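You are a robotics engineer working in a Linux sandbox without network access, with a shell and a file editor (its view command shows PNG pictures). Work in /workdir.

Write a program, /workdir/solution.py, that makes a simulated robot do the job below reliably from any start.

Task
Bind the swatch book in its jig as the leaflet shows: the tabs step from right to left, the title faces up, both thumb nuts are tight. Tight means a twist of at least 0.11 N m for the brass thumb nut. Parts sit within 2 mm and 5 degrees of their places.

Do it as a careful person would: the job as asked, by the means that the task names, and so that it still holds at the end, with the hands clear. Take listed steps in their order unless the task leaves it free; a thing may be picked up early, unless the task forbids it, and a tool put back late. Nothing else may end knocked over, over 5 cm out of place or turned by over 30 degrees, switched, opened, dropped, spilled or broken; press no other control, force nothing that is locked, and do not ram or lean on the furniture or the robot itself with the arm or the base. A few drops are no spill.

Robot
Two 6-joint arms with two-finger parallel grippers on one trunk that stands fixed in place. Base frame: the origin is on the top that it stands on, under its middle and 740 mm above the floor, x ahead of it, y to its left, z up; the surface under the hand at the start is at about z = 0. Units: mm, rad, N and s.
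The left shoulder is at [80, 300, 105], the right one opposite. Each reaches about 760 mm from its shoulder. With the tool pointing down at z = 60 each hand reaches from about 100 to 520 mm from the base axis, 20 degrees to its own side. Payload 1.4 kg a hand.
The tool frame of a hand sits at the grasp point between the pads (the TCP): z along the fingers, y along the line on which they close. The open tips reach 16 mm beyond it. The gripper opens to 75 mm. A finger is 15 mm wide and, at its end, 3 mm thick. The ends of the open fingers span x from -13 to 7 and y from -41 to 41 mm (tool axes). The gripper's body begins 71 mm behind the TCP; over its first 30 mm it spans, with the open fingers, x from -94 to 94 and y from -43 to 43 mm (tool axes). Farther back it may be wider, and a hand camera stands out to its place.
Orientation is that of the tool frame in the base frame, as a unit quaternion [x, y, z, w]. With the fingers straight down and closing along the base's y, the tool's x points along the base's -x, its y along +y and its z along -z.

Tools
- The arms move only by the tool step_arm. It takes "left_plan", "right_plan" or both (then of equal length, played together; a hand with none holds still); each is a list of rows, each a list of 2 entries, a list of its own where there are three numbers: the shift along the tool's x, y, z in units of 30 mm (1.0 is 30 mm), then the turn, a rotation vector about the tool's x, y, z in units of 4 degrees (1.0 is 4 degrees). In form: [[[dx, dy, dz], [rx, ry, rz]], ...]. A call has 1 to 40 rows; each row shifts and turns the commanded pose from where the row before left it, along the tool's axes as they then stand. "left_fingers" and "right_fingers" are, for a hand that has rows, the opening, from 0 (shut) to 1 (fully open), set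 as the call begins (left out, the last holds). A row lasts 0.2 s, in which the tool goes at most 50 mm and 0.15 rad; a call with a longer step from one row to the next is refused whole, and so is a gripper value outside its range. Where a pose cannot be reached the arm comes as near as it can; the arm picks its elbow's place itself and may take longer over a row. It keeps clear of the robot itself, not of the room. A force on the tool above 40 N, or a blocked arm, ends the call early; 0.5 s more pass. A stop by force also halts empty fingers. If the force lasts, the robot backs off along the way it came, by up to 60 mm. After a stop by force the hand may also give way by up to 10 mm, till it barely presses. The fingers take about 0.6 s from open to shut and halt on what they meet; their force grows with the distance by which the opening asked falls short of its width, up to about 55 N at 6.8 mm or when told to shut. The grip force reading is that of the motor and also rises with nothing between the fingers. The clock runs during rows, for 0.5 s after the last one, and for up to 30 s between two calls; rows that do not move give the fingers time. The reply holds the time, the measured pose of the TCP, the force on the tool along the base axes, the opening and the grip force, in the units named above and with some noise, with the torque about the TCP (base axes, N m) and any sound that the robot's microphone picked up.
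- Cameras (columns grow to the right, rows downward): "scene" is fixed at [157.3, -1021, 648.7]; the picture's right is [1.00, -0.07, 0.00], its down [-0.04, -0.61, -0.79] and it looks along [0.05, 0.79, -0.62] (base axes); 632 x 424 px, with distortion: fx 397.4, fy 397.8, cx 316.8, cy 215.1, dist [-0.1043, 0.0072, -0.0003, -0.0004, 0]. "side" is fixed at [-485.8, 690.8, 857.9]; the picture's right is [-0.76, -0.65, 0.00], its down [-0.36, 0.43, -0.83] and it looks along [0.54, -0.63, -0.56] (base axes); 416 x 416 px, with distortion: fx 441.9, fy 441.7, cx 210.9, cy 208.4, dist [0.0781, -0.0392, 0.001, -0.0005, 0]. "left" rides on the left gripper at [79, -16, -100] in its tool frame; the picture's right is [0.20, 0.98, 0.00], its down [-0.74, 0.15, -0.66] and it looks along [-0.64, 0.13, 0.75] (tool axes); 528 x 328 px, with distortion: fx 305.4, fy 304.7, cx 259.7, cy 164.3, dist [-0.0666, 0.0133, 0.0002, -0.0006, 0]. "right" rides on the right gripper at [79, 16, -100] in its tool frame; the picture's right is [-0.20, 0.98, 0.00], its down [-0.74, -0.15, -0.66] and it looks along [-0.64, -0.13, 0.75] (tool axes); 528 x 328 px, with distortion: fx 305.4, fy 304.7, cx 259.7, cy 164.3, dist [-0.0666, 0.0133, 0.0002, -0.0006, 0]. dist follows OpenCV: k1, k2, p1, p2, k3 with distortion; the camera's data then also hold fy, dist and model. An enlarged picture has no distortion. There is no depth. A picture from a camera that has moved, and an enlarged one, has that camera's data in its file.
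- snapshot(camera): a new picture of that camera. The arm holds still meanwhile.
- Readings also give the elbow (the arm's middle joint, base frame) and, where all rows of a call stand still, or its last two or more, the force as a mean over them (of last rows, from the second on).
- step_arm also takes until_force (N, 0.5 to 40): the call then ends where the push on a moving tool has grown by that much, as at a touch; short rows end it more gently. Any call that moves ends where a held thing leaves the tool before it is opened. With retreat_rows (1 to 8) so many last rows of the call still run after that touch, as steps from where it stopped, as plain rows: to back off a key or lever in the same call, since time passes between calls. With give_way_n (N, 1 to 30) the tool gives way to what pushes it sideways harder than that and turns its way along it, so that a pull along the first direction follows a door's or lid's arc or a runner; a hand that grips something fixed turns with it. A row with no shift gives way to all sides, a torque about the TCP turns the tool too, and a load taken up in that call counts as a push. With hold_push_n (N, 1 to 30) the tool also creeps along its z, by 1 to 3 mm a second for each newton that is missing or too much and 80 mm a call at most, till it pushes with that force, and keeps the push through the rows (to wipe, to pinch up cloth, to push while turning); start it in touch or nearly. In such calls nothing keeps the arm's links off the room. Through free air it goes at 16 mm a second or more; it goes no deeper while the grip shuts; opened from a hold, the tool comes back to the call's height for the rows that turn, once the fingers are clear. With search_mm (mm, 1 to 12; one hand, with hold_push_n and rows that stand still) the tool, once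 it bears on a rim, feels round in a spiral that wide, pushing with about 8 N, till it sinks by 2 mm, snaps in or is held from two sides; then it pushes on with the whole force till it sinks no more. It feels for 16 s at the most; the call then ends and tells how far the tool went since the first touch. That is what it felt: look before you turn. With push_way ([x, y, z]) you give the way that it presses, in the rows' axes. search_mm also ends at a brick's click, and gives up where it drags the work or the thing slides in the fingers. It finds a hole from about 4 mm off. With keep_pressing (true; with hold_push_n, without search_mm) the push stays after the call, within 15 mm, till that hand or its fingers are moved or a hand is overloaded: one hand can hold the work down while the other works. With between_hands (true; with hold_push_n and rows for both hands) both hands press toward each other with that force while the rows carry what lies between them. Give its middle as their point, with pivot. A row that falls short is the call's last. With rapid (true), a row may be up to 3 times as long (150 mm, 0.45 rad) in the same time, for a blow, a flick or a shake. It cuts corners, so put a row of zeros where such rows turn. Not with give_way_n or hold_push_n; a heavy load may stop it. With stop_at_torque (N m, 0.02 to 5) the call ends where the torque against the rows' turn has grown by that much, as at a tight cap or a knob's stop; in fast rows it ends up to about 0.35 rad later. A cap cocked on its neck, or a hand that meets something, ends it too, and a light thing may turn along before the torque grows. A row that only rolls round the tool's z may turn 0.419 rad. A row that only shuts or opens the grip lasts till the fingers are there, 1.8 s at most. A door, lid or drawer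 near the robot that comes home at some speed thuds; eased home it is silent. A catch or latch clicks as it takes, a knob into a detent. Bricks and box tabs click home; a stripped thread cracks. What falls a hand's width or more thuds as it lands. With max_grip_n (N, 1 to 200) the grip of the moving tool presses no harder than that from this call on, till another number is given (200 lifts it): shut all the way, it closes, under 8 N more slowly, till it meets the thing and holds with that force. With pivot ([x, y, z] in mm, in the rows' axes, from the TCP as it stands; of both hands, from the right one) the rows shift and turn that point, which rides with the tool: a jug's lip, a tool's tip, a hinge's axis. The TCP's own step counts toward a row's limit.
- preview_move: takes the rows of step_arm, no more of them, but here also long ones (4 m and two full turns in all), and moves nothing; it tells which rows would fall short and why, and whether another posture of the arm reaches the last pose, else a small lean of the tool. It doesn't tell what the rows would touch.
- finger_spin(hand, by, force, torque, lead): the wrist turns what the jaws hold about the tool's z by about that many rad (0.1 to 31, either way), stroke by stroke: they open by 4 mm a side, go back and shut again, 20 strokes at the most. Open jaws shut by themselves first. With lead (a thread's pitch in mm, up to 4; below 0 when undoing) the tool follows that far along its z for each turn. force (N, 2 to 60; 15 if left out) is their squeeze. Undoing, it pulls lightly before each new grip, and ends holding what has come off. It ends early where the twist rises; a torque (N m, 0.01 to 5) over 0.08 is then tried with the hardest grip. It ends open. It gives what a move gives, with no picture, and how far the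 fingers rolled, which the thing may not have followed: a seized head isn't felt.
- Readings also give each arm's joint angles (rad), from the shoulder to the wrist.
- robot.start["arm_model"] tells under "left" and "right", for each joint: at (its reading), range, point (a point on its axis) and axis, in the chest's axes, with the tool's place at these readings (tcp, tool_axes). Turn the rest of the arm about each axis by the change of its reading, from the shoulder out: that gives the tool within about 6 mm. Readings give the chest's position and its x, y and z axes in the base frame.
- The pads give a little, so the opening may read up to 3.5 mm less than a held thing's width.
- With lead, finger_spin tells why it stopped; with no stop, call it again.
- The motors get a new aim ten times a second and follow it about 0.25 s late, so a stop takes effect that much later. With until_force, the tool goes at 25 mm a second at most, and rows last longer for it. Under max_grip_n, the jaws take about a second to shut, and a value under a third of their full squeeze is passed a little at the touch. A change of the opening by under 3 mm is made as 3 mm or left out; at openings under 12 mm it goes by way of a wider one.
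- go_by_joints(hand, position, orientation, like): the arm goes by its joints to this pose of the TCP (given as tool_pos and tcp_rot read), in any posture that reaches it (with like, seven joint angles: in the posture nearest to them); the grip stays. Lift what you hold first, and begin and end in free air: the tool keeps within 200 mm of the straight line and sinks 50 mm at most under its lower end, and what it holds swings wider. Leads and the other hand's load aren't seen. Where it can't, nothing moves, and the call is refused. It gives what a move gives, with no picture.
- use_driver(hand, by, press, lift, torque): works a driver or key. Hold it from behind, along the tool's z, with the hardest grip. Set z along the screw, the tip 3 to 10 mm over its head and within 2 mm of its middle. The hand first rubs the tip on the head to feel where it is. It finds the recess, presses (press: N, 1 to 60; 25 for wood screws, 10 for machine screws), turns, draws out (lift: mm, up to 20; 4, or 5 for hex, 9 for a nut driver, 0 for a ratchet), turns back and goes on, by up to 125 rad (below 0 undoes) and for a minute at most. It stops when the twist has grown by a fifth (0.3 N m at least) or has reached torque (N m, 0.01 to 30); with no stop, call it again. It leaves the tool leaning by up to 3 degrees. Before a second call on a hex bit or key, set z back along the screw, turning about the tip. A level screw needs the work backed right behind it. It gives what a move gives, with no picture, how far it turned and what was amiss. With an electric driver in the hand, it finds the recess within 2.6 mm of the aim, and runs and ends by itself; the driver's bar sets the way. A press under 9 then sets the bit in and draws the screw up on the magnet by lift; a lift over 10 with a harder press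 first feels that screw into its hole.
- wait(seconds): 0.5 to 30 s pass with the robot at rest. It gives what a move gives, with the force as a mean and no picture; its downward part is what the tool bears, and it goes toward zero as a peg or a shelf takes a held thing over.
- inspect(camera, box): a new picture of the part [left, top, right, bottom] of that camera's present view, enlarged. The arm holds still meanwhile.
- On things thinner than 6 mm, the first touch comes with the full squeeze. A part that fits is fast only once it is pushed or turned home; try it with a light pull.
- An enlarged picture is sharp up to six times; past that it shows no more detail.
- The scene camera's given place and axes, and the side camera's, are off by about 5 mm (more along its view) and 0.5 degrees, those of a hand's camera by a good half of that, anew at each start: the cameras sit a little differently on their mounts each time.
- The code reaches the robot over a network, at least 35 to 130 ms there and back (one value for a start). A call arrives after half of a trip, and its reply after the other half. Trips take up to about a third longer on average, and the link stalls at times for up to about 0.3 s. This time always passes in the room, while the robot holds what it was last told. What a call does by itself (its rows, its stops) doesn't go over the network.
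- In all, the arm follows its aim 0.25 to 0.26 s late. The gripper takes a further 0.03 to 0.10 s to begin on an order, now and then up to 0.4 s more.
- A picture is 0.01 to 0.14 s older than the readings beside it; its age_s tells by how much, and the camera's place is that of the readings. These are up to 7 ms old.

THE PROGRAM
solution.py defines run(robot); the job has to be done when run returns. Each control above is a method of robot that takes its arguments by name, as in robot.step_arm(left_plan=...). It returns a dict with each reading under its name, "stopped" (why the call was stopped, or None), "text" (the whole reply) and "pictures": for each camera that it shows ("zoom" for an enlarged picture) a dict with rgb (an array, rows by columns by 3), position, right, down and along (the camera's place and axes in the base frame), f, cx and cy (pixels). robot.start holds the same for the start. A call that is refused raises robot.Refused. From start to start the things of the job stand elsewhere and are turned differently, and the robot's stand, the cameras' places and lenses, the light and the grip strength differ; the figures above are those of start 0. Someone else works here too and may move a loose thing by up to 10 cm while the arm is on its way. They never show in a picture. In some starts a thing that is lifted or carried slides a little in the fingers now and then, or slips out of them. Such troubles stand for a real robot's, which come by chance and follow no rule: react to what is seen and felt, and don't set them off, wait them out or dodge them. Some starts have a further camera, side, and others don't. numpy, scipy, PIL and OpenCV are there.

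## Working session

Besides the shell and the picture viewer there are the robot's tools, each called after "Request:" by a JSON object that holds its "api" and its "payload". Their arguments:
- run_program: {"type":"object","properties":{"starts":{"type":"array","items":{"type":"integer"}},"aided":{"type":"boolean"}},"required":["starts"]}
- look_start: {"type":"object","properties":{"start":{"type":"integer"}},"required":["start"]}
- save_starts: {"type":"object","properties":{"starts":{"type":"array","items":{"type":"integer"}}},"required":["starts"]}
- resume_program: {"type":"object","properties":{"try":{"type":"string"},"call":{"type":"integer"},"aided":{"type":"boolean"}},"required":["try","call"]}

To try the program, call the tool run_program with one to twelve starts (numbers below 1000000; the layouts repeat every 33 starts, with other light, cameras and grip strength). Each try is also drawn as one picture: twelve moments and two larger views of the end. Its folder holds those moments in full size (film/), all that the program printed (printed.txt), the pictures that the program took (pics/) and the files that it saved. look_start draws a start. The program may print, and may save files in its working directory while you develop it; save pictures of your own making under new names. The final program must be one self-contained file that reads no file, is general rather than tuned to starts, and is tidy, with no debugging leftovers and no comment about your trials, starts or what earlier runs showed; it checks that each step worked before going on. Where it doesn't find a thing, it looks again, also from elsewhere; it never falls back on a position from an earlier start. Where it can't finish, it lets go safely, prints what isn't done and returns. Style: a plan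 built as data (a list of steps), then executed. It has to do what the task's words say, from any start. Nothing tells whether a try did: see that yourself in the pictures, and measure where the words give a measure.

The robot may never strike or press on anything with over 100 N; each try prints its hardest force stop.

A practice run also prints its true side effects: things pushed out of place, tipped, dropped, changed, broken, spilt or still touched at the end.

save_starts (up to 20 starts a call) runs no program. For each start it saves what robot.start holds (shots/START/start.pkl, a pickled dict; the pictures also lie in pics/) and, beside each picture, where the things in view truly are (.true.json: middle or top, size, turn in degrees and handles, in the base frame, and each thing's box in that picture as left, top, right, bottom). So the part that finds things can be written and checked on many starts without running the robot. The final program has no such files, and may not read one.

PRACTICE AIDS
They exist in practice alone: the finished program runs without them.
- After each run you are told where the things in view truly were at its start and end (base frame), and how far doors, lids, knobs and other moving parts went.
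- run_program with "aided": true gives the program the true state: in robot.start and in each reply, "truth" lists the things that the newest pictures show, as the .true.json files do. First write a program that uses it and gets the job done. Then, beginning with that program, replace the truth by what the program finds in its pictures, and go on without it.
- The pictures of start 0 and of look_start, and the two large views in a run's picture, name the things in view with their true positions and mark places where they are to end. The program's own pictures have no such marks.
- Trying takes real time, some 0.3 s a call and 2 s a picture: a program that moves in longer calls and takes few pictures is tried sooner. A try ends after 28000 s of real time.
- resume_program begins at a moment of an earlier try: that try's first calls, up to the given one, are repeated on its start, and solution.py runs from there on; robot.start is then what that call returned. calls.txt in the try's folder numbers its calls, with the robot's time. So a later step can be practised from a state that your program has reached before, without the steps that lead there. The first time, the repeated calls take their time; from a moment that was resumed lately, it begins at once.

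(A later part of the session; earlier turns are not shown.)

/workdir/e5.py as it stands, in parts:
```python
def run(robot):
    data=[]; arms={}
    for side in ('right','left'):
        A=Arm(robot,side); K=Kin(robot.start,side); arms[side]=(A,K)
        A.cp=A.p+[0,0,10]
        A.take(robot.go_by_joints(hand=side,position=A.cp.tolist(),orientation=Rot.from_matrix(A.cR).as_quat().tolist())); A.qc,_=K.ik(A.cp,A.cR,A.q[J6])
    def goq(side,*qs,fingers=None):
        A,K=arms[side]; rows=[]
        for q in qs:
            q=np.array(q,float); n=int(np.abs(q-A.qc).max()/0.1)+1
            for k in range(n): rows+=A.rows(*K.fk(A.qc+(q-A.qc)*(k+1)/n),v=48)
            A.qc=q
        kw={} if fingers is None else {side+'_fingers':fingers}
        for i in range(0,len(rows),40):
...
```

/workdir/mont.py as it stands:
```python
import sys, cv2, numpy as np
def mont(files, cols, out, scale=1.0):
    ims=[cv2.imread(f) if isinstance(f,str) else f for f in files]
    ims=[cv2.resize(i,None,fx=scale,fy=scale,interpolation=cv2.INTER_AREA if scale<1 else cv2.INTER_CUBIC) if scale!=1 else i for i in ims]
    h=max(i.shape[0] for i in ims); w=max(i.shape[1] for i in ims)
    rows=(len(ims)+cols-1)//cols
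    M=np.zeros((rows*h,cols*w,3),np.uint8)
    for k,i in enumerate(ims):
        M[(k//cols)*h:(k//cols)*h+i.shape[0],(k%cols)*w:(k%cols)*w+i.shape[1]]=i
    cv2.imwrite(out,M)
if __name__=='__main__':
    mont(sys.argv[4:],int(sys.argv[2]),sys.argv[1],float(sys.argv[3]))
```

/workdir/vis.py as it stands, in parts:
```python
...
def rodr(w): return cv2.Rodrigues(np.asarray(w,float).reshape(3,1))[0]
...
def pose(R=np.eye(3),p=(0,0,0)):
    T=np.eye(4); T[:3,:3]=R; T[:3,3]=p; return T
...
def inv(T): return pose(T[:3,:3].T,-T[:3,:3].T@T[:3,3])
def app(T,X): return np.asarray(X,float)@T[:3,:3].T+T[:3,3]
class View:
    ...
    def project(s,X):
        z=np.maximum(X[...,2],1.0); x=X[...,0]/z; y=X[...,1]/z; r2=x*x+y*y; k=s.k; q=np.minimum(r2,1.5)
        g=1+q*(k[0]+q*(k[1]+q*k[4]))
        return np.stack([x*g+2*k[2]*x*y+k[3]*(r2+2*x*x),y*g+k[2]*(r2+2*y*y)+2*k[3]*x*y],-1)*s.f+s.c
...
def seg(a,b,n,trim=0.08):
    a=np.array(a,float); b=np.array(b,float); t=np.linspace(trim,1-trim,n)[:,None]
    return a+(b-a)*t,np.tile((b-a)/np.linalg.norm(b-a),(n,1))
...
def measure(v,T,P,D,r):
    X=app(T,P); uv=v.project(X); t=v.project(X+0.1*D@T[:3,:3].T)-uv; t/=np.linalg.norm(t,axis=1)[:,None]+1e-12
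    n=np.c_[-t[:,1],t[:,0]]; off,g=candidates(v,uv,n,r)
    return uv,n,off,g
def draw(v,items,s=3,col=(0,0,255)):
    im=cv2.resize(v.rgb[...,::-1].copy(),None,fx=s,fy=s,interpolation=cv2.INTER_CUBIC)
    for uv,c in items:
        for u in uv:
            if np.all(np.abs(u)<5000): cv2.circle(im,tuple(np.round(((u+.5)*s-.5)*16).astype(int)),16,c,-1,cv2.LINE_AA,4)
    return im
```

View /workdir/v/m.png

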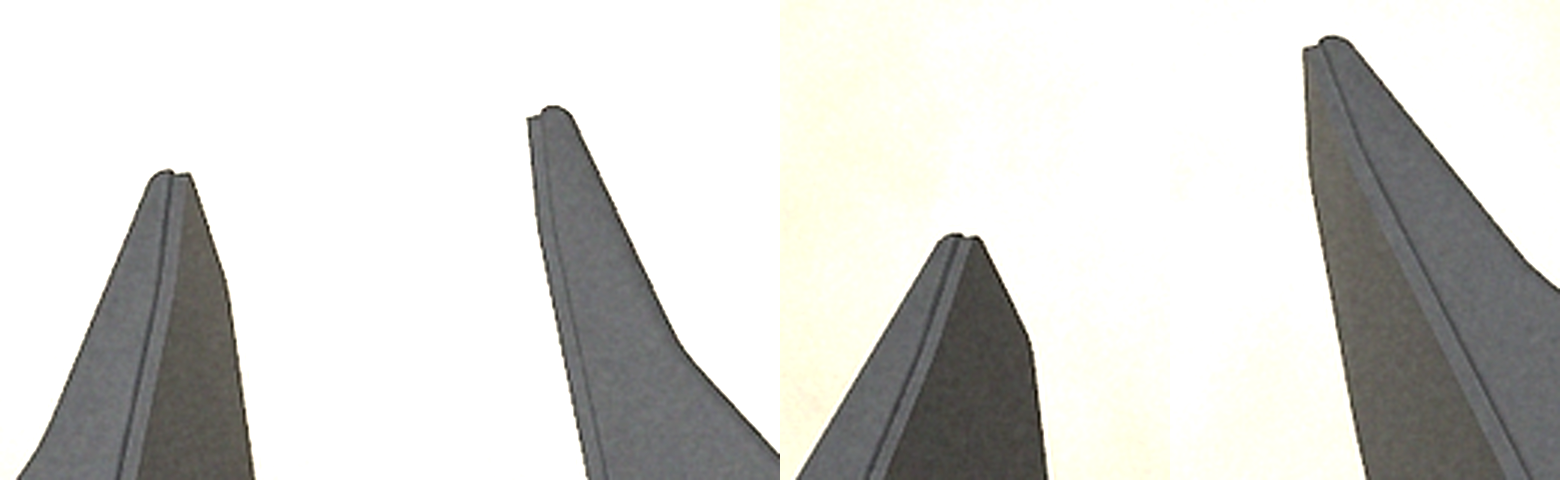

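```bash
cd /workdir; cat > f2.py <<'E'
from vis import *
from mont import mont
from scipy.optimize import least_squares
from scipy.sparse import lil_matrix
cams=[]
for s in range(33):
    d=pickle.load(open(f'shots/{s}/start.pkl','rb'))
    for side in ('right','left'):
        v=View(d['pictures'][side]); M=inv(pose(Rot.from_quat(d[side+'_tcp_rot']).as_matrix(),d[side+'_tool_pos']))@v.T
        vs=[(v,75.0)]
        if s in (0,1,8,15,20,31):
            e,_=pickle.load(open(f'runs/009_start{s}/e5.pkl','rb'))
            vs+=[(View(x['zooms'][0]),g) for x,g in zip([x for x in e if x['tag']=='finger' and x['side']==side][1:],(22.5,45,75))][1:]
        cams.append(dict(s=s,side=side,M=M,vs=vs,x=np.zeros(6)))
print(np.mean([c['M'][:3,3] for c in cams[::2]],0),np.std([c['M'][:3,3] for c in cams[::2]],0),np.mean([c['M'][:3,3] for c in cams[1::2]],0))
G=np.array([2,3,15, -2,7.5,-5,  2,-8,15.5, -13,-12,  2,2,16.])
def model(G,gap):
    S=[]
    for s in (1,-1):
        f=lambda x,y,z:(x,s*(y+gap/2),z)
        S+=[seg(f(*G[:3]),f(*G[3:6]),12,.15),seg(f(G[6],0,G[8]),f(G[7],0,G[8]),6,.2),seg(f(G[7],0,G[8]),f(G[9],0,G[10]),12,.1),seg(f(G[11],G[12]-.6,G[13]),f(G[11],G[12]+.6,G[13]),3,0)]
    return np.vstack([s[0] for s in S]),np.vstack([s[1] for s in S])
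def Tof(c,x): return inv(c['M']@pose(rodr(x[3:]),x[:3]))
def score(c,x,r):
    v,g=c['vs'][0]; P,D=model(G,g); uv,n,off,gr=measure(v,Tof(c,x),P,D,r); return (np.minimum(gr,20)*np.exp(-off**2/r**2*2)).max(1).sum()
for c in cams:
    c['x']=max((np.array([a,b,z,0,0,0.]) for a in range(-6,7,2) for b in range(-6,7,2) for z in (-5,0,5)),key=lambda x:score(c,x,3))
for it,r in enumerate((5,4,3,2,2,1.5)):
    obs=[]
    for i,c in enumerate(cams):
        for v,g in c['vs']:
            k=v.f[0]/305; P,D=model(G,g); uv,n,off,gr=measure(v,Tof(c,c['x']),P,D,r*k)
            j=np.argmax(gr*np.exp(-(off/k/r)**2),1); e=off[np.arange(len(j)),j]; ok=np.abs(e)<100
            obs.append((i,v,g,uv+n*np.where(ok,e,0)[:,None],n*ok[:,None]/np.sqrt(k)))
    def res(z):
        X=z[len(G):].reshape(-1,6); m={g:model(z[:len(G)],g)[0] for g in (45,75)}
        return np.concatenate([((v.project(app(Tof(cams[i],X[i]),m[g]))-u)*n).sum(1)/.3 for i,v,g,u,n in obs]+[(X/([3,3,4]+[.005]*3)).ravel(),(z[:len(G)]-G)/3])
    N=len(P); sp=lil_matrix((N*len(obs)+6*len(cams)+len(G),len(G)+6*len(cams)),dtype=int); sp[:N*len(obs),:len(G)]=1; sp[-len(G):,:len(G)]=1
    for k,o in enumerate(obs): sp[k*N:k*N+N,len(G)+6*o[0]:len(G)+6*o[0]+6]=1
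    for k in range(6*len(cams)): sp[N*len(obs)+k,len(G)+k]=1
    R=least_squares(res,np.r_[G,np.ravel([c['x'] for c in cams])],jac_sparsity=sp,loss='soft_l1',x_scale='jac',max_nfev=25)
    G=R.x[:len(G)]; X=R.x[len(G):].reshape(-1,6)
    for c,x in zip(cams,X): c['x']=x
    print(G,np.median(np.abs(R.fun[:N*len(obs)]))*.3,X[::2].mean(0)[:3],X[1::2].mean(0)[:3],X.std(0)*[1,1,1,57,57,57])
TM=np.array([inv(Tof(c,c['x']))[:3,3] for c in cams]); print('true',TM[::2].mean(0),TM[::2].std(0),TM[1::2].mean(0),TM[1::2].std(0))
ims=[]
for c in cams[:4]:
    v,g=c['vs'][-1]; ims.append(draw(v,[(v.project(app(Tof(c,c['x']),model(G,g)[0])),(0,255,0))],1.5))
mont(ims,2,'v/m.png')
E
time python3 f2.py
```

```text
[  78.92   16.22 -100.49] [0.19 0.2  0.16] [ 78.02 -16.61 -98.72]
[  0.05   6.22   0.27  -1.8   11.94 -28.39   4.84  -6.51  15.11 -15.82  30.02   0.52 -17.45  19.34] 0.11268811182237215 [0.55 1.74 0.56] [0.56 1.64 0.16] [2.45 3.32 3.22 1.24 0.67 0.48]
[  1.55  10.65 -22.38  -1.43  13.62 -33.99  -3.97  -5.34  15.73 -18.47  37.68   5.19 -39.86  14.  ] 0.023125926046486278 [0.74 1.34 0.4 ] [ 0.18 -0.08 -0.01] [3.26 4.48 3.36 1.87 1.   0.92]
[  1.85  10.96 -22.25  -0.17  13.9  -32.98  -3.57  -3.55  16.24 -37.49  72.74  12.14 -31.39   5.88] 0.0 [ 1.53  0.04 -0.03] [ 0.25 -0.63 -0.53] [3.68 4.03 3.44 1.64 1.17 1.19]
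[  0.84  11.62 -25.09  -0.02  13.   -29.19  -0.79  -3.59  15.88 -55.68 102.58  13.02 -33.17   3.55] 0.0 [ 2.32 -0.02 -0.17] [-0.01 -0.36 -0.75] [3.59 3.76 3.18 1.48 1.22 1.2 ]
[  0.26  12.23 -25.21  -0.86  13.59 -28.39  -5.69  -3.47  15.79 -61.42 111.77  13.44 -64.38   3.  ] 0.0 [ 2.54  0.06 -0.23] [-0.2  -0.51 -0.87] [4.02 3.71 3.18 1.49 1.39 1.22]
[  -0.53   12.62  -24.39   -1.87   14.19  -27.36  -13.57   -3.34   15.5   -62.68  114.1    15.46 -116.76   -0.06] 0.0 [ 2.8   0.08 -0.02] [-0.18 -0.32 -0.83] [4.3  3.61 3.34 1.38 1.46 1.12]
true [  78.3    18.95 -100.56] [3.22 4.37 3.26] [ 78.75 -16.94 -99.13] [3.37 3.51 4.12]
real	0m26.942s
user	0m25.887s
sys	0m0.499s
```

View /workdir/v/m.png

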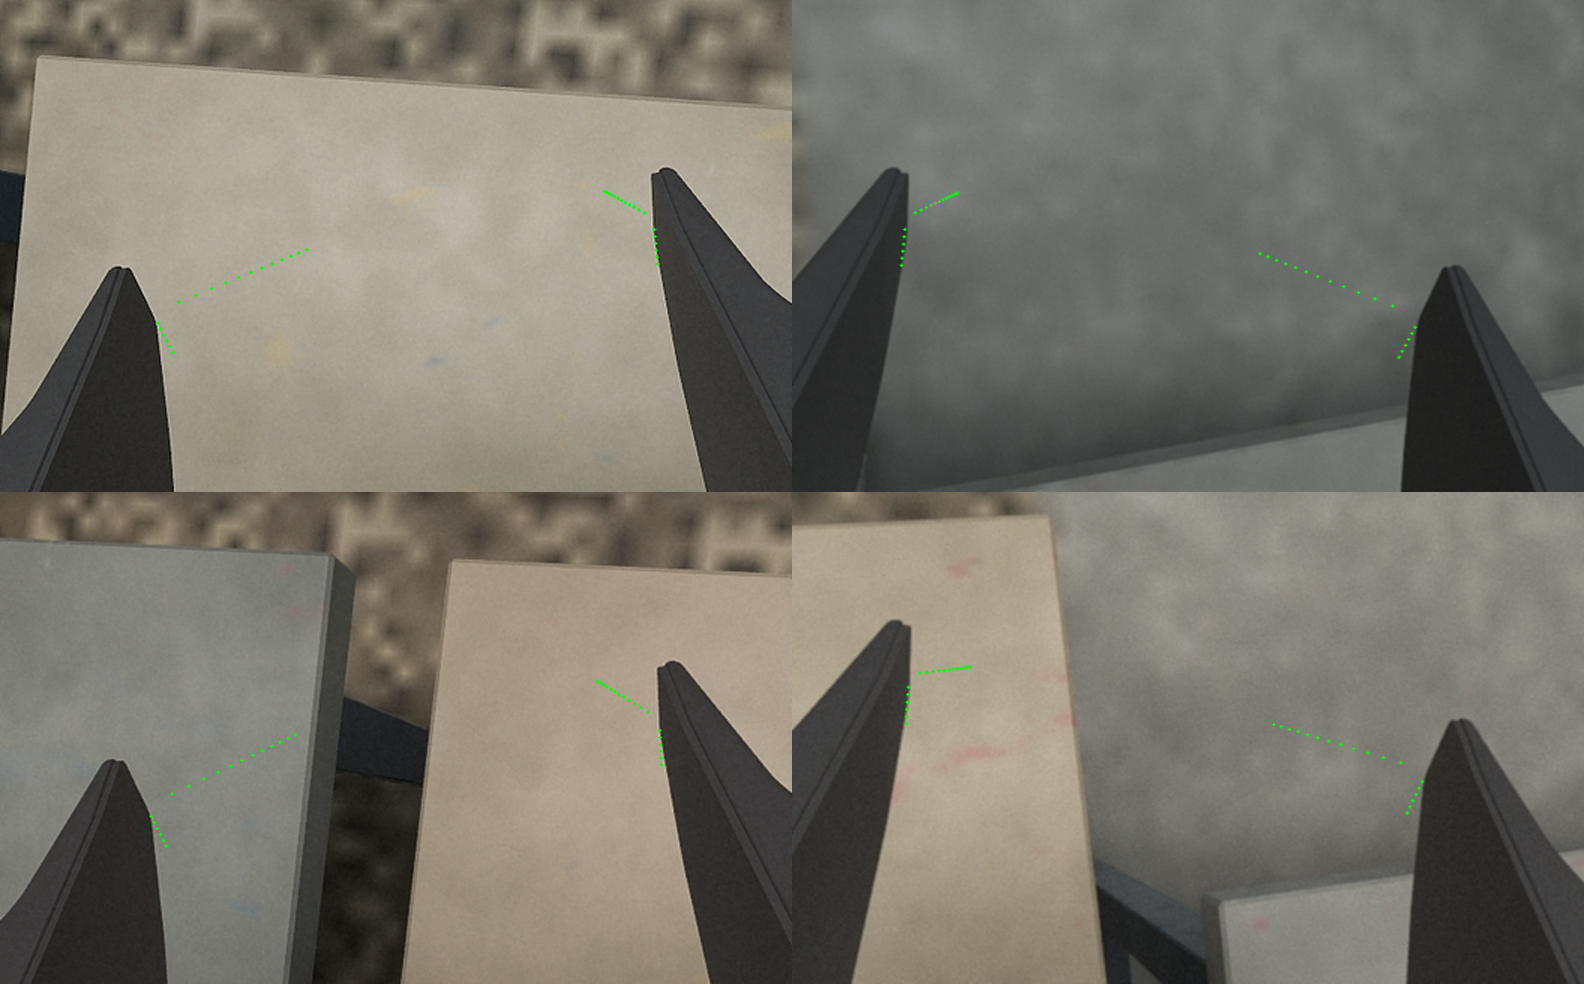

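```bash
cd /workdir; python3 - <<'E'
s=open('f2.py').read()
s=s.replace("G=np.array([2,3,15, -2,7.5,-5,  2,-8,15.5, -13,-12,  2,2,16.])","""G=np.array([2,3, 2,6.5, 15.4, -7,-13, 2.])""")
s=s.replace("S+=[seg(f(*G[:3]),f(*G[3:6]),12,.15),seg(f(G[6],0,G[8]),f(G[7],0,G[8]),6,.2),seg(f(G[7],0,G[8]),f(G[9],0,G[10]),12,.1),seg(f(G[11],G[12]-.6,G[13]),f(G[11],G[12]+.6,G[13]),3,0)]",
"S+=[seg(f(G[0],G[1],14),f(G[2],G[3],-2),12,0),seg(f(0,0,G[4]),f(-5,0,G[4]),6,0),seg(f(G[5],0,14),f(G[6],0,-10),12,0),seg(f(G[7],1.4,16),f(G[7],2.2,16),4,0)]")
s=s.replace("for c in cams:\n    c['x']=max(","""c=cams[0]; v,g=c['vs'][-1]
picks=[(-1,0,(70,200)),(-1,0,(40,253)),(1,0,(456,127)),(1,0,(488,180)),(-1,1,(90,186)),(-1,1,(102,210)),(1,1,(435,122)),(1,1,(437,150)),(-1,2,(106,235)),(-1,2,(115,325)),(1,2,(442,180)),(1,2,(468,322)),(-1,3,(81,178)),(1,3,(443,112))]
def r0(z):
    P=v.project(app(Tof(c,np.r_[z[8:],0,0,0]),model(z[:8],75)[0])); out=[]
    for s_,k,uv in picks:
        a,b=[(0,11),(12,17),(18,29),(30,33)][k]; o=0 if s_>0 else 34; a=P[a+o]; b=P[b+o]; t=(b-a)/np.linalg.norm(b-a); out.append(t[0]*(uv[1]-a[1])-t[1]*(uv[0]-a[0]))
    return np.r_[out,(z[:8]-G)/3,z[8:]/3]
R=least_squares(r0,np.r_[G,0,0,0]); print(R.x,R.fun); G=R.x[:8]; G0=G.copy()
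for c in cams:
    c['x']=max(""")
s=s.replace("(z[:len(G)]-G)/3])\n    N","(z[:len(G)]-G0)/3])\n    N").replace("range(-6,7,2)","range(-8,9,1)").replace("(5,4,3,2,2,1.5)","(3,2,2,1.5,1.5)").replace("score(c,x,3)","score(c,x,2)")
open('f2.py','w').write(s)
E
time python3 f2.py
```

```text
[  78.92   16.22 -100.49] [0.19 0.2  0.16] [ 78.02 -16.61 -98.72]
[  2.32   3.79   4.21   4.46  12.13  -3.97 -22.92   3.54   0.52   0.01  -4.53] [ 0.08  0.09  0.05  0.11  0.68  0.1   1.15  0.23  0.25 -1.38 -0.79 -0.54 -1.72 -1.64  0.11  0.26  0.74 -0.68 -1.09  1.01 -3.31  0.51  0.17  0.   -1.51]
[  4.5    3.12   5.1    5.37  19.8  -10.78 -31.75   7.53] 0.1415272212122196 [ 1.09 -1.72  4.14] [-0.05 -0.33  3.95] [2.51 2.15 3.32 0.53 0.63 0.35]
[  7.6    2.86   7.9    5.43  15.69  -5.85 -23.05   7.85] 0.1345789803537515 [ 0.03 -1.06 -1.19] [ 0.49 -0.35 -1.33] [2.23 1.75 3.33 0.36 0.67 0.51]
[  6.36   2.92   6.39   5.73  16.2   -7.51 -26.31   6.37] 0.14048612716147293 [ 0.35 -0.74  0.22] [-0.15  0.16  0.08] [2.23 1.83 3.35 0.26 0.58 0.39]
[  6.09   2.9    6.23   5.61  15.88  -7.55 -26.08   5.81] 0.1217085874458127 [ 0.04 -0.35 -0.01] [ 0.38  0.56 -0.19] [2.02 1.87 3.37 0.27 0.39 0.35]
[  5.83   2.97   5.97   5.69  16.26  -8.02 -26.69   5.78] 0.11656393580533592 [-0.01 -0.44  0.42] [0.34 0.48 0.22] [1.95 1.86 3.37 0.26 0.35 0.34]
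true [ 78.98  16.22 -99.88] [2.48 1.82 2.76] [ 77.59 -16.18 -98.87] [2.77 2.03 2.82]
real	0m45.899s
user	0m44.013s
sys	0m0.270s
```

View /workdir/v/m.png

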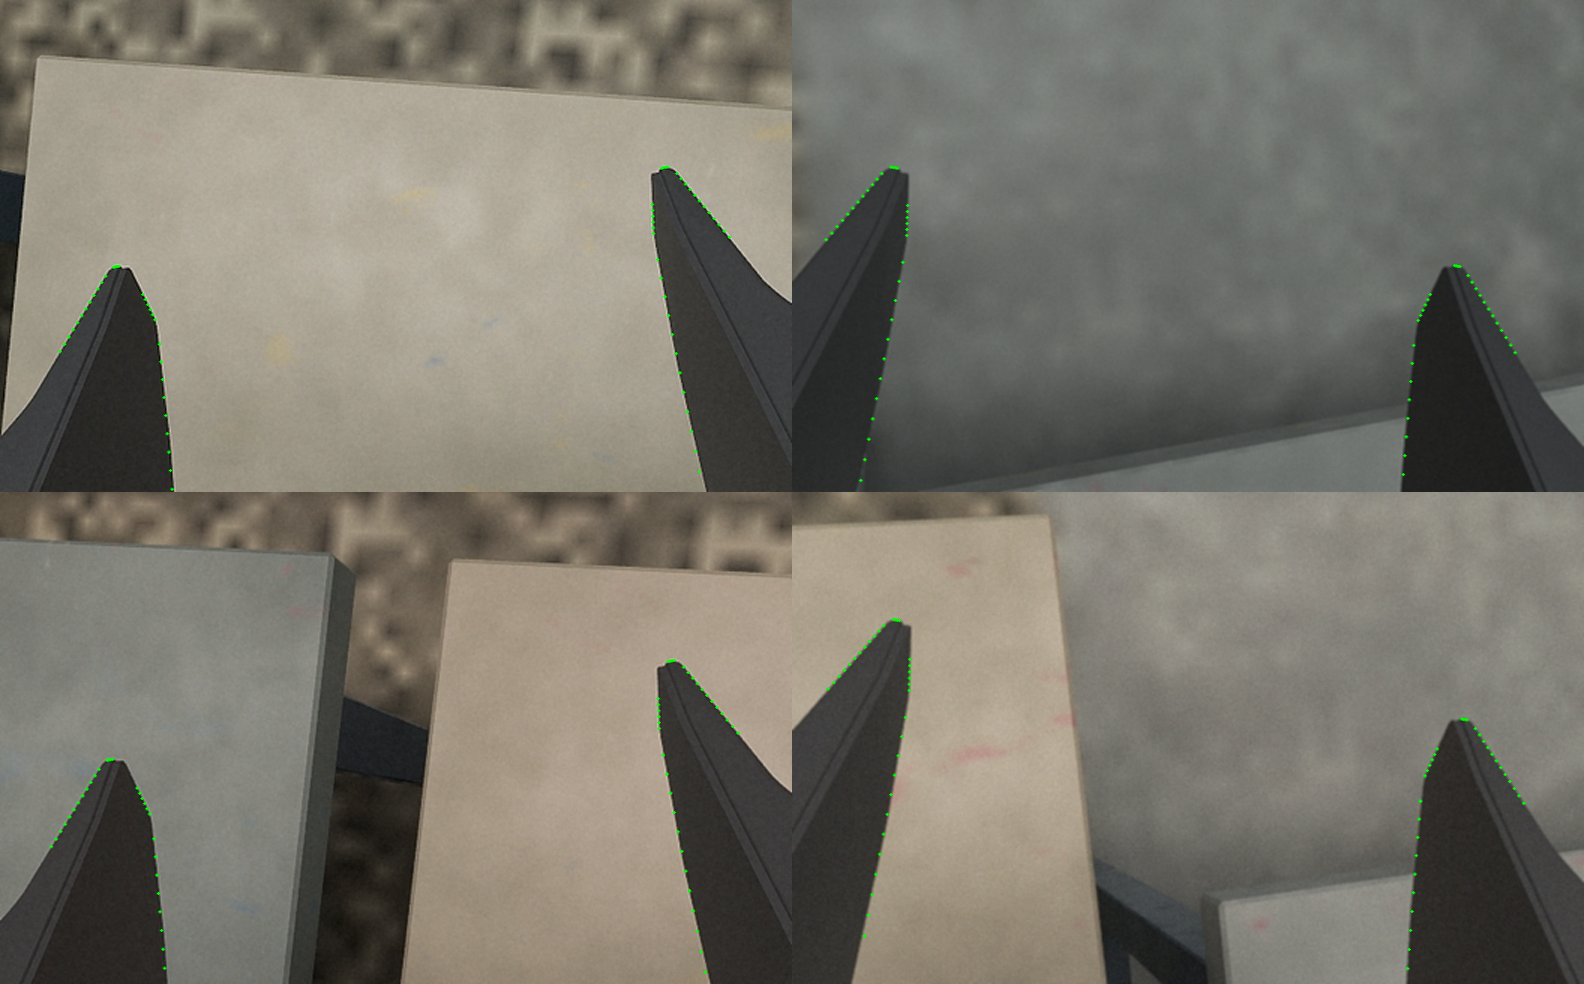

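```bash
mkdir -p /workdir/src; cd /workdir/src; cat > p1.py <<'E'
"""Bind the swatch book: nine boards, the front cover, two washers and two thumb nuts go on the jig's posts.

Lengths are in mm and angles in rad. A pose is a 4 x 4 matrix. The frame of a part lies in the middle of its
underside; a board's x runs along it and its y points to the edge with the holes, as do the jig's.
"""
from collections import namedtuple

import cv2
import numpy as np
from scipy.spatial.transform import Rotation

# ---------------------------------------------------------------- geometry

DEG = np.pi / 180


def turn(vector):
    return cv2.Rodrigues(np.array(vector, float))[0]


def turn_vector(matrix):
    return Rotation.from_matrix(matrix).as_rotvec()


def pose(axes, position):
    result = np.eye(4)
    result[:3, :3], result[:3, 3] = axes, position
    return result


def shift(x=0.0, y=0.0, z=0.0, yaw=0.0):
    return pose(turn([0, 0, yaw]), (x, y, z))


def nudge(six):
    """The pose of a small shift and turn, given as six numbers."""
    return pose(turn(six[3:]), six[:3])


def offset(place):
    return np.r_[place[:3, 3], turn_vector(place[:3, :3])]


def inv(place):
    return pose(place[:3, :3].T, -place[:3, :3].T @ place[:3, 3])


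def carry(place, points):
    return np.asarray(points, float) @ place[:3, :3].T + place[:3, 3]


def yaw_of(place):
    return np.arctan2(place[1, 0], place[0, 0])


def levelled(place, z=None):
    return shift(place[0, 3], place[1, 3], place[2, 3] if z is None else z, yaw_of(place))


def lean_of(place):
    return np.arccos(np.clip(place[2, 2], -1, 1))


def apart(one, other):
    return np.linalg.norm(one[:2, 3] - other[:2, 3])


def unit(vectors):
    return vectors / (np.linalg.norm(vectors, axis=-1, keepdims=True) + 1e-12)


def box_corners(low, high):
    return np.array([(x, y, z) for x in (low[0], high[0]) for y in (low[1], high[1]) for z in (low[2], high[2])], float)


class Chain:
    """The kinematics of one arm, in the joint angles that it reads."""

    JOINTS = [0, 1, 3, 4, 5, 6]

    def __init__(self, start, side):
        model = start['arm_model'][side]
        chest = pose(np.array(start['chest axes']).T, start['chest position'])
        self.zero = np.array(model['at'])[self.JOINTS]
        self.limits = np.array(model['range'])[self.JOINTS].T
        self.points = carry(chest, np.array(model['point'])[self.JOINTS])
        self.axes = unit(np.array(model['axis'])[self.JOINTS] @ chest[:3, :3].T)
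        self.tool = chest @ pose(Rotation.from_matrix(np.array(model['tool_axes']).T).as_matrix(), model['tcp'])
        self.foot = self.points[0, :2]

    def motion(self, q):
        """The tool's pose, and how it shifts and turns with each joint."""
        axes, points, place = np.empty((6, 3)), np.empty((6, 3)), np.eye(4)
        for i in range(6):
            axes[i], points[i] = place[:3, :3] @ self.axes[i], carry(place, self.points[i])
            bend = turn(self.axes[i] * (q[i] - self.zero[i]))
            place = place @ pose(bend, self.points[i] - bend @ self.points[i])
        place = place @ self.tool
        return place, np.vstack([np.cross(axes, place[:3, 3] - points).T, axes.T])

    def forward(self, q):
        return self.motion(q)[0]

    def inverse(self, target, near=None):
        """The joint angles for a pose of the tool, with the elbow up, or None. Limits are not looked at."""
        q = self.first_guess(target) if near is None else np.array(near, float)
        scale = np.array([1, 1, 1, 200, 200, 200])
        for _ in range(25):
            place, jacobian = self.motion(q)
            miss = scale * np.r_[target[:3, 3] - place[:3, 3], turn_vector(target[:3, :3] @ place[:3, :3].T)]
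            if np.abs(miss).max() < 0.005:
                return q
            jacobian = jacobian * scale[:, None]
            step = np.linalg.solve(jacobian.T @ jacobian + 4 * np.eye(6), jacobian.T @ miss)
            q = q + step * min(1, 0.4 / np.abs(step).max())
        return None

    def first_guess(self, target):
        out = carry(target, (-44, 0, -180))[:2] - self.foot
        bearing = np.arctan2(out[1], out[0])
        roll = (yaw_of(target) - bearing) % (2 * np.pi) - np.pi
        return np.array([bearing * np.sign(self.axes[0, 2]), 0.7, 1.6, 0.8, np.pi / 2, -roll * np.sign(self.axes[0, 2])])

    def slack(self, q):
        """How far the joints are from their nearest limit."""
        return min((q - self.limits[0]).min(), (self.limits[1] - q).min())


E
cat > p2.py <<'E'
# ---------------------------------------------------------------- shapes

BOARD = np.array([150.0, 44.0, 3.0])
HOLES = np.array([[-40.0, 10.0, 0.0], [40.0, 10.0, 0.0]])
HOLE_RADIUS = 3.25
TAB_WIDTH, TAB_DEPTH, TAB_PITCH = 16.0, 12.0, 16.75
POSTS = np.array([[-40.0, 16.0, 51.0], [40.0, 16.0, 51.0]])
BACK_COVER_TOP = 11.0
SLAT_TOP = 12.0
FINGER_END = 16.0


def line(start, end, count, trim=0.06):
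    """Points on an edge, each with the edge's direction there."""
    start, end = np.array(start, float), np.array(end, float)
    along = np.linspace(trim, 1 - trim, count)[:, None]
    return np.c_[start + along * (end - start), np.tile(unit(end - start), (count, 1))]


def arc(centre, radius, count, middle=0.0, span=2 * np.pi):
    angle = middle + span * ((np.arange(count) + 0.5) / count - 0.5)
    cos, sin, zero = np.cos(angle), np.sin(angle), np.zeros(count)
    return np.c_[np.array(centre, float) + radius * np.c_[cos, sin, zero], -sin, cos, zero]


def rim(low, high, eye, step):
    """The outline of a flat box: the top edge of each side, or its bottom edge where the eye sees that side."""
    corners = np.array([(low[0], low[1]), (high[0], low[1]), (high[0], high[1]), (low[0], high[1])], float)
    edges = []
    for start, end in zip(corners, np.roll(corners, -1, 0)):
        way = end - start
        z = low[2] if (eye[:2] - start) @ (way[1], -way[0]) > 0 else high[2]
        length = np.linalg.norm(way)
        edges.append(line((*start, z), (*end, z), max(2, int(length / step)), 2.5 / length))
    return np.vstack(edges)


def tab_box(tab):
    return (tab - TAB_WIDTH / 2, -BOARD[1] / 2 - TAB_DEPTH, 0), (tab + TAB_WIDTH / 2, -BOARD[1] / 2, BOARD[2])


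def board_outline(tab):
    """A board with its tab at that x, or with None the front cover and its title."""
    def outline(eye):
        body = rim(BOARD * (-0.5, -0.5, 0), BOARD * (0.5, 0.5, 1), eye, 4)
        if tab is None:
            body = body[(body[:, 1] > -21.9) | (np.abs(body[:, 0]) > 58)]
            mark = rim((-56, -21.5, BOARD[2]), (56, -3, BOARD[2]), eye, 5)
        else:
            body = body[(body[:, 1] > -21.9) | (np.abs(body[:, 0] - tab) > TAB_WIDTH / 2 + 1.5)]
            mark = rim(*tab_box(tab), eye, 3)
            mark = mark[mark[:, 1] < -22.1]
        return np.vstack([body, mark] + [arc(hole + (0, 0, BOARD[2]), HOLE_RADIUS, 16) for hole in HOLES])
    return outline


def unhidden(edges, eye, low, high):
    """The edge points that a box does not hide from the eye."""
    sight = eye - edges[:, :3]
    sight[np.abs(sight) < 1e-9] = 1e-9
    first, second = (low - edges[:, :3]) / sight, (high - edges[:, :3]) / sight
    enters, leaves = np.minimum(first, second).max(1), np.maximum(first, second).min(1)
    return edges[(leaves <= np.maximum(enters, 0)) | (enters >= 1)]


def jig_outline(top, tabs=()):
    """The fixed parts of the jig that show beside a stack of that height."""
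    def outline(eye):
        edges = [rim((-95, -45, 8), (95, 45, 8), eye, 5)]
        for post, end in zip(POSTS, (-1, 1)):
            block = rim((75.5, -24, 10.6), (87.6, 24, 10.6), eye, 3)
            edges.append(block[block[:, 0] > 75.6] * (end, 1, 1, end, 1, 1))
            block = rim((40, 28.5, 10.6), (70, 40.5, 10.6), eye, 3)
            edges += [block[block[:, 1] > 28.6] * (end, side, 1, end, side, 1) for side in (-1, 1)]
            across = 2.5 * unit(np.cross((0, 0, 1), eye - post))
            edges += [line(post * (1, 1, 0) + (0, 0, 12) + flank, post - (0, 0, 3) + flank, 16) for flank in (across, -across)]
        edges = np.vstack(edges)
        if top > BACK_COVER_TOP:
            for low, high in [((-75, -16, 0), (75, 28, top))] + [tab_box(tab) + np.array((0, 6, z)) for tab, z in tabs]:
                edges = unhidden(edges, eye, np.add(low, (-1.2, -1.2, 0)), np.add(high, (1.2, 1.2, 0.5)))
        return edges
    return outline


def finger_outline(gap):
    """The ends of both fingers in the tool's frame."""
    one = np.vstack([line((5.83, 2.97, 14), (5.97, 5.69, -2), 12, 0), line((2, 0, 16.26), (-5, 0, 16.26), 6, 0),
                     line((-8.02, 0, 14), (-26.69, 0, -10), 12, 0), line((5.78, 1.4, 16), (5.78, 2.2, 16), 4, 0)])
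    one[:, 1] += gap / 2
    return lambda eye: np.vstack([one, one * (1, -1, 1, 1, -1, 1)])


def finger_solids(gap):
    """Convex pieces, in the tool's frame, that cover the fingers and the gripper's body."""
    end = np.array([(6, 0, 16.3), (6, 3, 16), (-7, 0, 16.3), (-7, 3, 16), (6, 0, -3), (6, 6, -3), (-21, 0, -3)], float)
    root = np.array([(6, 0, -3), (6, 6, -3), (-21, 0, -3), (-62, 0, -55), (6, 0, -62), (6, 24, -60), (6, 21, -49),
                     (-62, 14, -62)], float)
    pieces = [(piece + (0, gap / 2, 0)) * (1, side, 1) for piece in (end, root) for side in (-1, 1)]
    return pieces + [box_corners((-90, -50, -75), (12, 50, -63))]


# ---------------------------------------------------------------- pictures and edge fitting

Fit = namedtuple('Fit', 'place spread share count')


class View:
    """One picture with its lens, and a mask of what the hand hides in it."""

    def __init__(self, picture):
        self.image = np.asarray(picture['rgb'], np.float32)
        self.size = np.array(self.image.shape[1::-1])
        self.focal = np.array([picture['f'], picture.get('fy', picture['f'])], float)
        self.centre = np.array([picture['cx'], picture['cy']], float)
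        self.lens = np.array(picture.get('dist', np.zeros(5)), float)
        axes = Rotation.from_matrix(np.c_[picture['right'], picture['down'], picture['along']]).as_matrix()
        self.camera = pose(axes, picture['position'])
        self.hidden = np.zeros(self.image.shape[:2], np.uint8)

    def project(self, points):
        depth = np.maximum(points[..., 2], 1.0)
        x, y = points[..., 0] / depth, points[..., 1] / depth
        square = x * x + y * y
        k1, k2, p1, p2, k3 = self.lens
        bounded = np.minimum(square, 1.5)
        gain = 1 + bounded * (k1 + bounded * (k2 + bounded * k3))
        return self.centre + self.focal * np.stack([x * gain + 2 * p1 * x * y + p2 * (bounded + 2 * np.minimum(x * x, 1.5)),
                                                    y * gain + 2 * p2 * x * y + p1 * (bounded + 2 * np.minimum(y * y, 1.5))], -1)

    def sample(self, pixels, image=None):
        pixels = np.atleast_3d(pixels.T).T.astype(np.float32)
        return cv2.remap(self.image if image is None else image, pixels[..., 0], pixels[..., 1], cv2.INTER_LINEAR,
                         borderMode=cv2.BORDER_REPLICATE)

    def shows(self, pixels):
        inside = ((pixels > 2) & (pixels < self.size - 3)).all(-1)
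        return inside & (self.sample(pixels, self.hidden).reshape(inside.shape) == 0)

    def hide(self, solids, margin=1.2):
        """Mask convex solids, given by their corners in the camera's frame, with a margin in mm."""
        for corners in solids:
            hull = cv2.convexHull(np.round(np.clip(self.project(corners), -8000, 8000)).astype(np.int32))
            width = 2 + margin * self.focal[0] / max(corners[:, 2].mean(), 100)
            cv2.fillConvexPoly(self.hidden, hull, 255)
            cv2.polylines(self.hidden, [hull], True, 255, int(2 * width))

    def edges_across(self, pixels, normals, reach):
        """Along each normal, where the colour steps and how strongly."""
        steps = np.arange(-np.ceil(reach) - 3, np.ceil(reach) + 3.01, 0.5)
        track = pixels[:, None] + steps[None, :, None] * normals[:, None]
        aside = np.c_[-normals[:, 1], normals[:, 0]][:, None]
        profile = sum(self.sample(track + k * aside) for k in (-1, 0, 1)) / 3
        taps = np.arange(-4, 5)
        kernel = taps * np.exp(-taps ** 2 / 4.0)
        slope = np.linalg.norm(cv2.filter2D(profile, -1, (2 * kernel / (kernel @ taps)).astype(np.float32)[None]), axis=2)
        before, here, after = slope[:, 5:-7], slope[:, 6:-6], slope[:, 7:-5]
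        peak = (here > before) & (here >= after) & (here > 2.5)
        where = steps[6:-6] + 0.25 * (before - after) / np.minimum(before - 2 * here + after, -1e-6)
        return np.where(peak, where, 1e3), np.where(peak, here, 0)


def fit_outline(views, place, outline, reaches, doubt):
    """Move a thing's pose in the camera's frame till its outline lies on the edges that the views show.

    reaches: how far, in mm, the edges are sought in each round. doubt: how far the given pose may be off, along
    and about the thing's axes. The result has the new pose, its covariance, and the share and count of the
    outline's visible points that found their edge.
    """
    first, prior = place, np.diag(1 / np.square(doubt))
    for reach in reaches:
        edges = outline(inv(place)[:3, 3])
        searches = []
        for view in views:
            points = carry(place, edges[:, :3])
            pixels = view.project(points)
            shown = view.shows(pixels)
            if shown.sum() < 2:
                continue
            points, pixels = points[shown], pixels[shown]
            way = unit(view.project(points + 0.1 * edges[shown, 3:] @ place[:3, :3].T) - pixels)
            normals = np.c_[-way[:, 1], way[:, 0]]
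            scale = view.focal[0] / np.median(points[:, 2])
            wide = max(1.5, reach * scale)
            searches.append((view, edges[shown, :3], pixels, normals, scale, wide, *view.edges_across(pixels, normals, wide)))
        for _ in range(3):
            weight_sum, pull, found, sought = prior.copy(), prior @ -offset(inv(first) @ place), 0, 0
            for view, model, pixels, normals, scale, wide, where, strength in searches:
                points = carry(place, model)
                miss = where - ((view.project(points) - pixels) * normals).sum(1)[:, None]
                best = np.arange(len(miss)), np.argmax(np.minimum(strength, 15) * np.exp(-2 * (miss / wide) ** 2), 1)
                miss, strength = miss[best], strength[best]
                weight = np.maximum(0, 1 - (miss / wide) ** 2) ** 2 * np.minimum(strength / 8, 1)
                weight /= 0.4 ** 2 + (0.12 * scale) ** 2 + (0.1 * wide) ** 2
                slope = normals * view.focal / points[:, 2:]
                slope = np.c_[slope, -(slope * points[:, :2]).sum(1) / points[:, 2]] @ place[:3, :3]
                jacobian = np.c_[slope, np.cross(model, slope)]
                weight_sum += jacobian.T @ (jacobian * weight[:, None])
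                pull += jacobian.T @ (weight * np.clip(miss, -wide, wide))
                found, sought = found + (np.abs(miss) < max(0.7, 0.3 * scale)).sum(), sought + len(miss)
            place = place @ nudge(np.linalg.solve(weight_sum, pull))
    return Fit(place, np.linalg.inv(weight_sum), found / max(sought, 1), found)


E
cd ..; cat > t1.py <<'E'
exec(open('src/p1.py').read()+open('src/p2.py').read())
import pickle,time
from mont import mont
np.set_printoptions(precision=2,suppress=True,linewidth=200)
ims=[]
for s in (0,1,8,15,20,31):
  e,st=pickle.load(open(f'runs/009_start{s}/e5.pkl','rb'))
  for side in ('right','left'):
    F=[x for x in e if x['tag']=='finger' and x['side']==side]; x=F[3]
    v=View(x['zooms'][0]); M=inv(pose(x['R'],x['p']))@v.camera; t=time.time()
    doubt=[4,4,4,.006,.006,.006]
    f=max((fit_outline([v],inv(M)@shift(a,b,0),finger_outline(75),[4,2,1,.5],doubt) for a in (-6,0,6) for b in (-3,3)),key=lambda f:f.count)
    v2=View(st['pictures'][side]); f2=max((fit_outline([v2],inv(M)@shift(a,b,0),finger_outline(75),[4,2,1,.5],doubt) for a in (-6,0,6) for b in (-3,3)),key=lambda f:f.count)
    print(s,side,offset(M@f.place)*[1,1,1,57,57,57],f.share,np.sqrt(np.diag(f.spread))*[1,1,1,57,57,57],offset(M@f2.place)*[1,1,1,57,57,57],'%.2f'%f2.share)
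    if s==8:
      for x in (F[0],F[2],F[3]):
        v=View(x['pic']); v.hide([carry(f.place,c) for c in finger_solids(x['gap'])]); im=v.image[...,::-1].astype(np.uint8).copy(); im[v.hidden>0,1]//=2; im[v.hidden>0,2]|=64; ims.append(im)
    K=Chain(st,side)
    for y in range(0,360,45):
        T=pose(np.diag([1,-1,-1]),(300,K.foot[1]*.7,50)); T=T@shift(yaw=-y*DEG); t=time.time(); q=K.inverse(T)
        if s==0: print(y,q,K.first_guess(T),'%.3f'%(time.time()-t))
mont(ims,3,'v/m.png')
E
python3 t1.py
```

```text
0 right [-2.66 -1.   -0.11  0.48  0.13 -0.24] 1.0 [0.07 0.07 0.12 0.17 0.27 0.15] [-2.57 -1.16 -0.19  0.39  0.03 -0.38] 0.99
0 [ 0.43 -0.17  2.28  1.03  1.57 -2.71] [ 0.43  0.7   1.6   0.8   1.57 -2.71] 0.001
45 [ 0.27 -0.17  2.28  1.03  1.57  2.63] [0.27 0.7  1.6  0.8  1.57 2.63] 0.001
90 [ 0.19 -0.06  2.19  1.02  1.57  1.76] [0.19 0.7  1.6  0.8  1.57 1.76] 0.001
135 [0.21 0.07 2.06 1.02 1.57 1.  ] [0.21 0.7  1.6  0.8  1.57 1.  ] 0.001
180 [0.31 0.14 1.98 1.02 1.57 0.31] [0.31 0.7  1.6  0.8  1.57 0.31] 0.001
225 [ 0.42  0.14  1.98  1.02  1.57 -0.37] [ 0.42  0.7   1.6   0.8   1.57 -0.37] 0.001
270 [ 0.51  0.06  2.07  1.01  1.57 -1.06] [ 0.51  0.7   1.6   0.8   1.57 -1.06] 0.001
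315 [ 0.53 -0.07  2.2   1.02  1.57 -1.83] [ 0.53  0.7   1.6   0.8   1.57 -1.83] 0.001
0 left [-2.05 -1.29 -1.   -0.01  0.08 -0.1 ] 0.984375 [0.06 0.08 0.11 0.17 0.26 0.15] [-2.06 -1.39 -1.22  0.04 -0.03  0.01] 0.96
0 [ 0.43 -0.17  2.28  1.03  1.57 -2.71] [ 0.43  0.7   1.6   0.8   1.57 -2.71] 0.001
45 [ 0.53 -0.07  2.2   1.02  1.57 -1.83] [ 0.53  0.7   1.6   0.8   1.57 -1.83] 0.001
90 [ 0.51  0.06  2.07  1.02  1.57 -1.06] [ 0.51  0.7   1.6   0.8   1.57 -1.06] 0.001
135 [ 0.42  0.14  1.98  1.02  1.57 -0.37] [ 0.42  0.7   1.6   0.8   1.57 -0.37] 0.001
180 [0.31 0.14 1.98 1.02 1.57 0.31] [0.31 0.7  1.6  0.8  1.57 0.31] 0.001
225 [0.21 0.07 2.06 1.02 1.57 1.  ] [0.21 0.7  1.6  0.8  1.57 1.  ] 0.001
270 [ 0.19 -0.06  2.18  1.02  1.57  1.76] [0.19 0.7  1.6  0.8  1.57 1.76] 0.001
315 [ 0.27 -0.17  2.28  1.03  1.57  2.63] [0.27 0.7  1.6  0.8  1.57 2.63] 0.001
1 right [-0.81 -1.39 -2.92  0.32  0.1  -0.  ] 0.984375 [0.07 0.07 0.12 0.17 0.26 0.15] [-0.8  -1.56 -2.93  0.24  0.03 -0.13] 0.99
1 left [ 2.61 -1.43  1.49  0.08  0.11 -0.19] 0.9848484848484849 [0.06 0.08 0.12 0.18 0.25 0.15] [ 2.59 -1.54  1.4   0.12 -0.01 -0.14] 0.99
8 right [ 0.29  1.06 -0.17  0.06  0.05  0.12] 0.9846153846153847 [0.06 0.08 0.12 0.17 0.26 0.15] [ 0.34  0.92 -0.24  0.03  0.05  0.04] 1.00
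8 left [ 6.19  2.53 -1.76 -0.38  0.16  0.16] 0.9848484848484849 [0.06 0.08 0.12 0.18 0.25 0.14] [ 6.18  2.43 -1.92 -0.29  0.1   0.24] 0.97
15 right [-2.88 -2.21  4.12  0.01  0.18  0.17] 0.9848484848484849 [0.07 0.07 0.12 0.17 0.26 0.15] [-2.83 -2.34  3.93 -0.08  0.03  0.17] 0.99
15 left [-6.16  2.39  7.85  1.12  0.17 -0.65] 0.6666666666666666 [0.09 0.12 0.3  0.21 0.29 0.27] [-2.32 -0.47  3.06  0.11 -0.03  0.01] 0.97
20 right [-0.91  2.54 -1.18  0.38  0.13  0.16] 1.0 [0.06 0.08 0.11 0.17 0.26 0.15] [-0.85  2.39 -1.43  0.25 -0.07  0.04] 0.99
20 left [ 0.59  4.03  6.13 -0.05  0.25 -0.14] 0.9701492537313433 [0.07 0.07 0.13 0.17 0.25 0.14] [ 0.56  3.9   5.91  0.02  0.14 -0.15] 0.99
31 right [-0.91 -3.7   1.31  0.45  0.05 -0.05] 0.9538461538461539 [0.07 0.07 0.13 0.18 0.26 0.15] [-0.84 -3.83  1.01  0.41 -0.07 -0.17] 0.96
31 left [ 1.15 -1.25 -4.9  -0.01  0.02 -0.33] 0.984375 [0.06 0.08 0.11 0.17 0.26 0.15] [ 1.13 -1.32 -5.03  0.11 -0.   -0.25] 0.99
```

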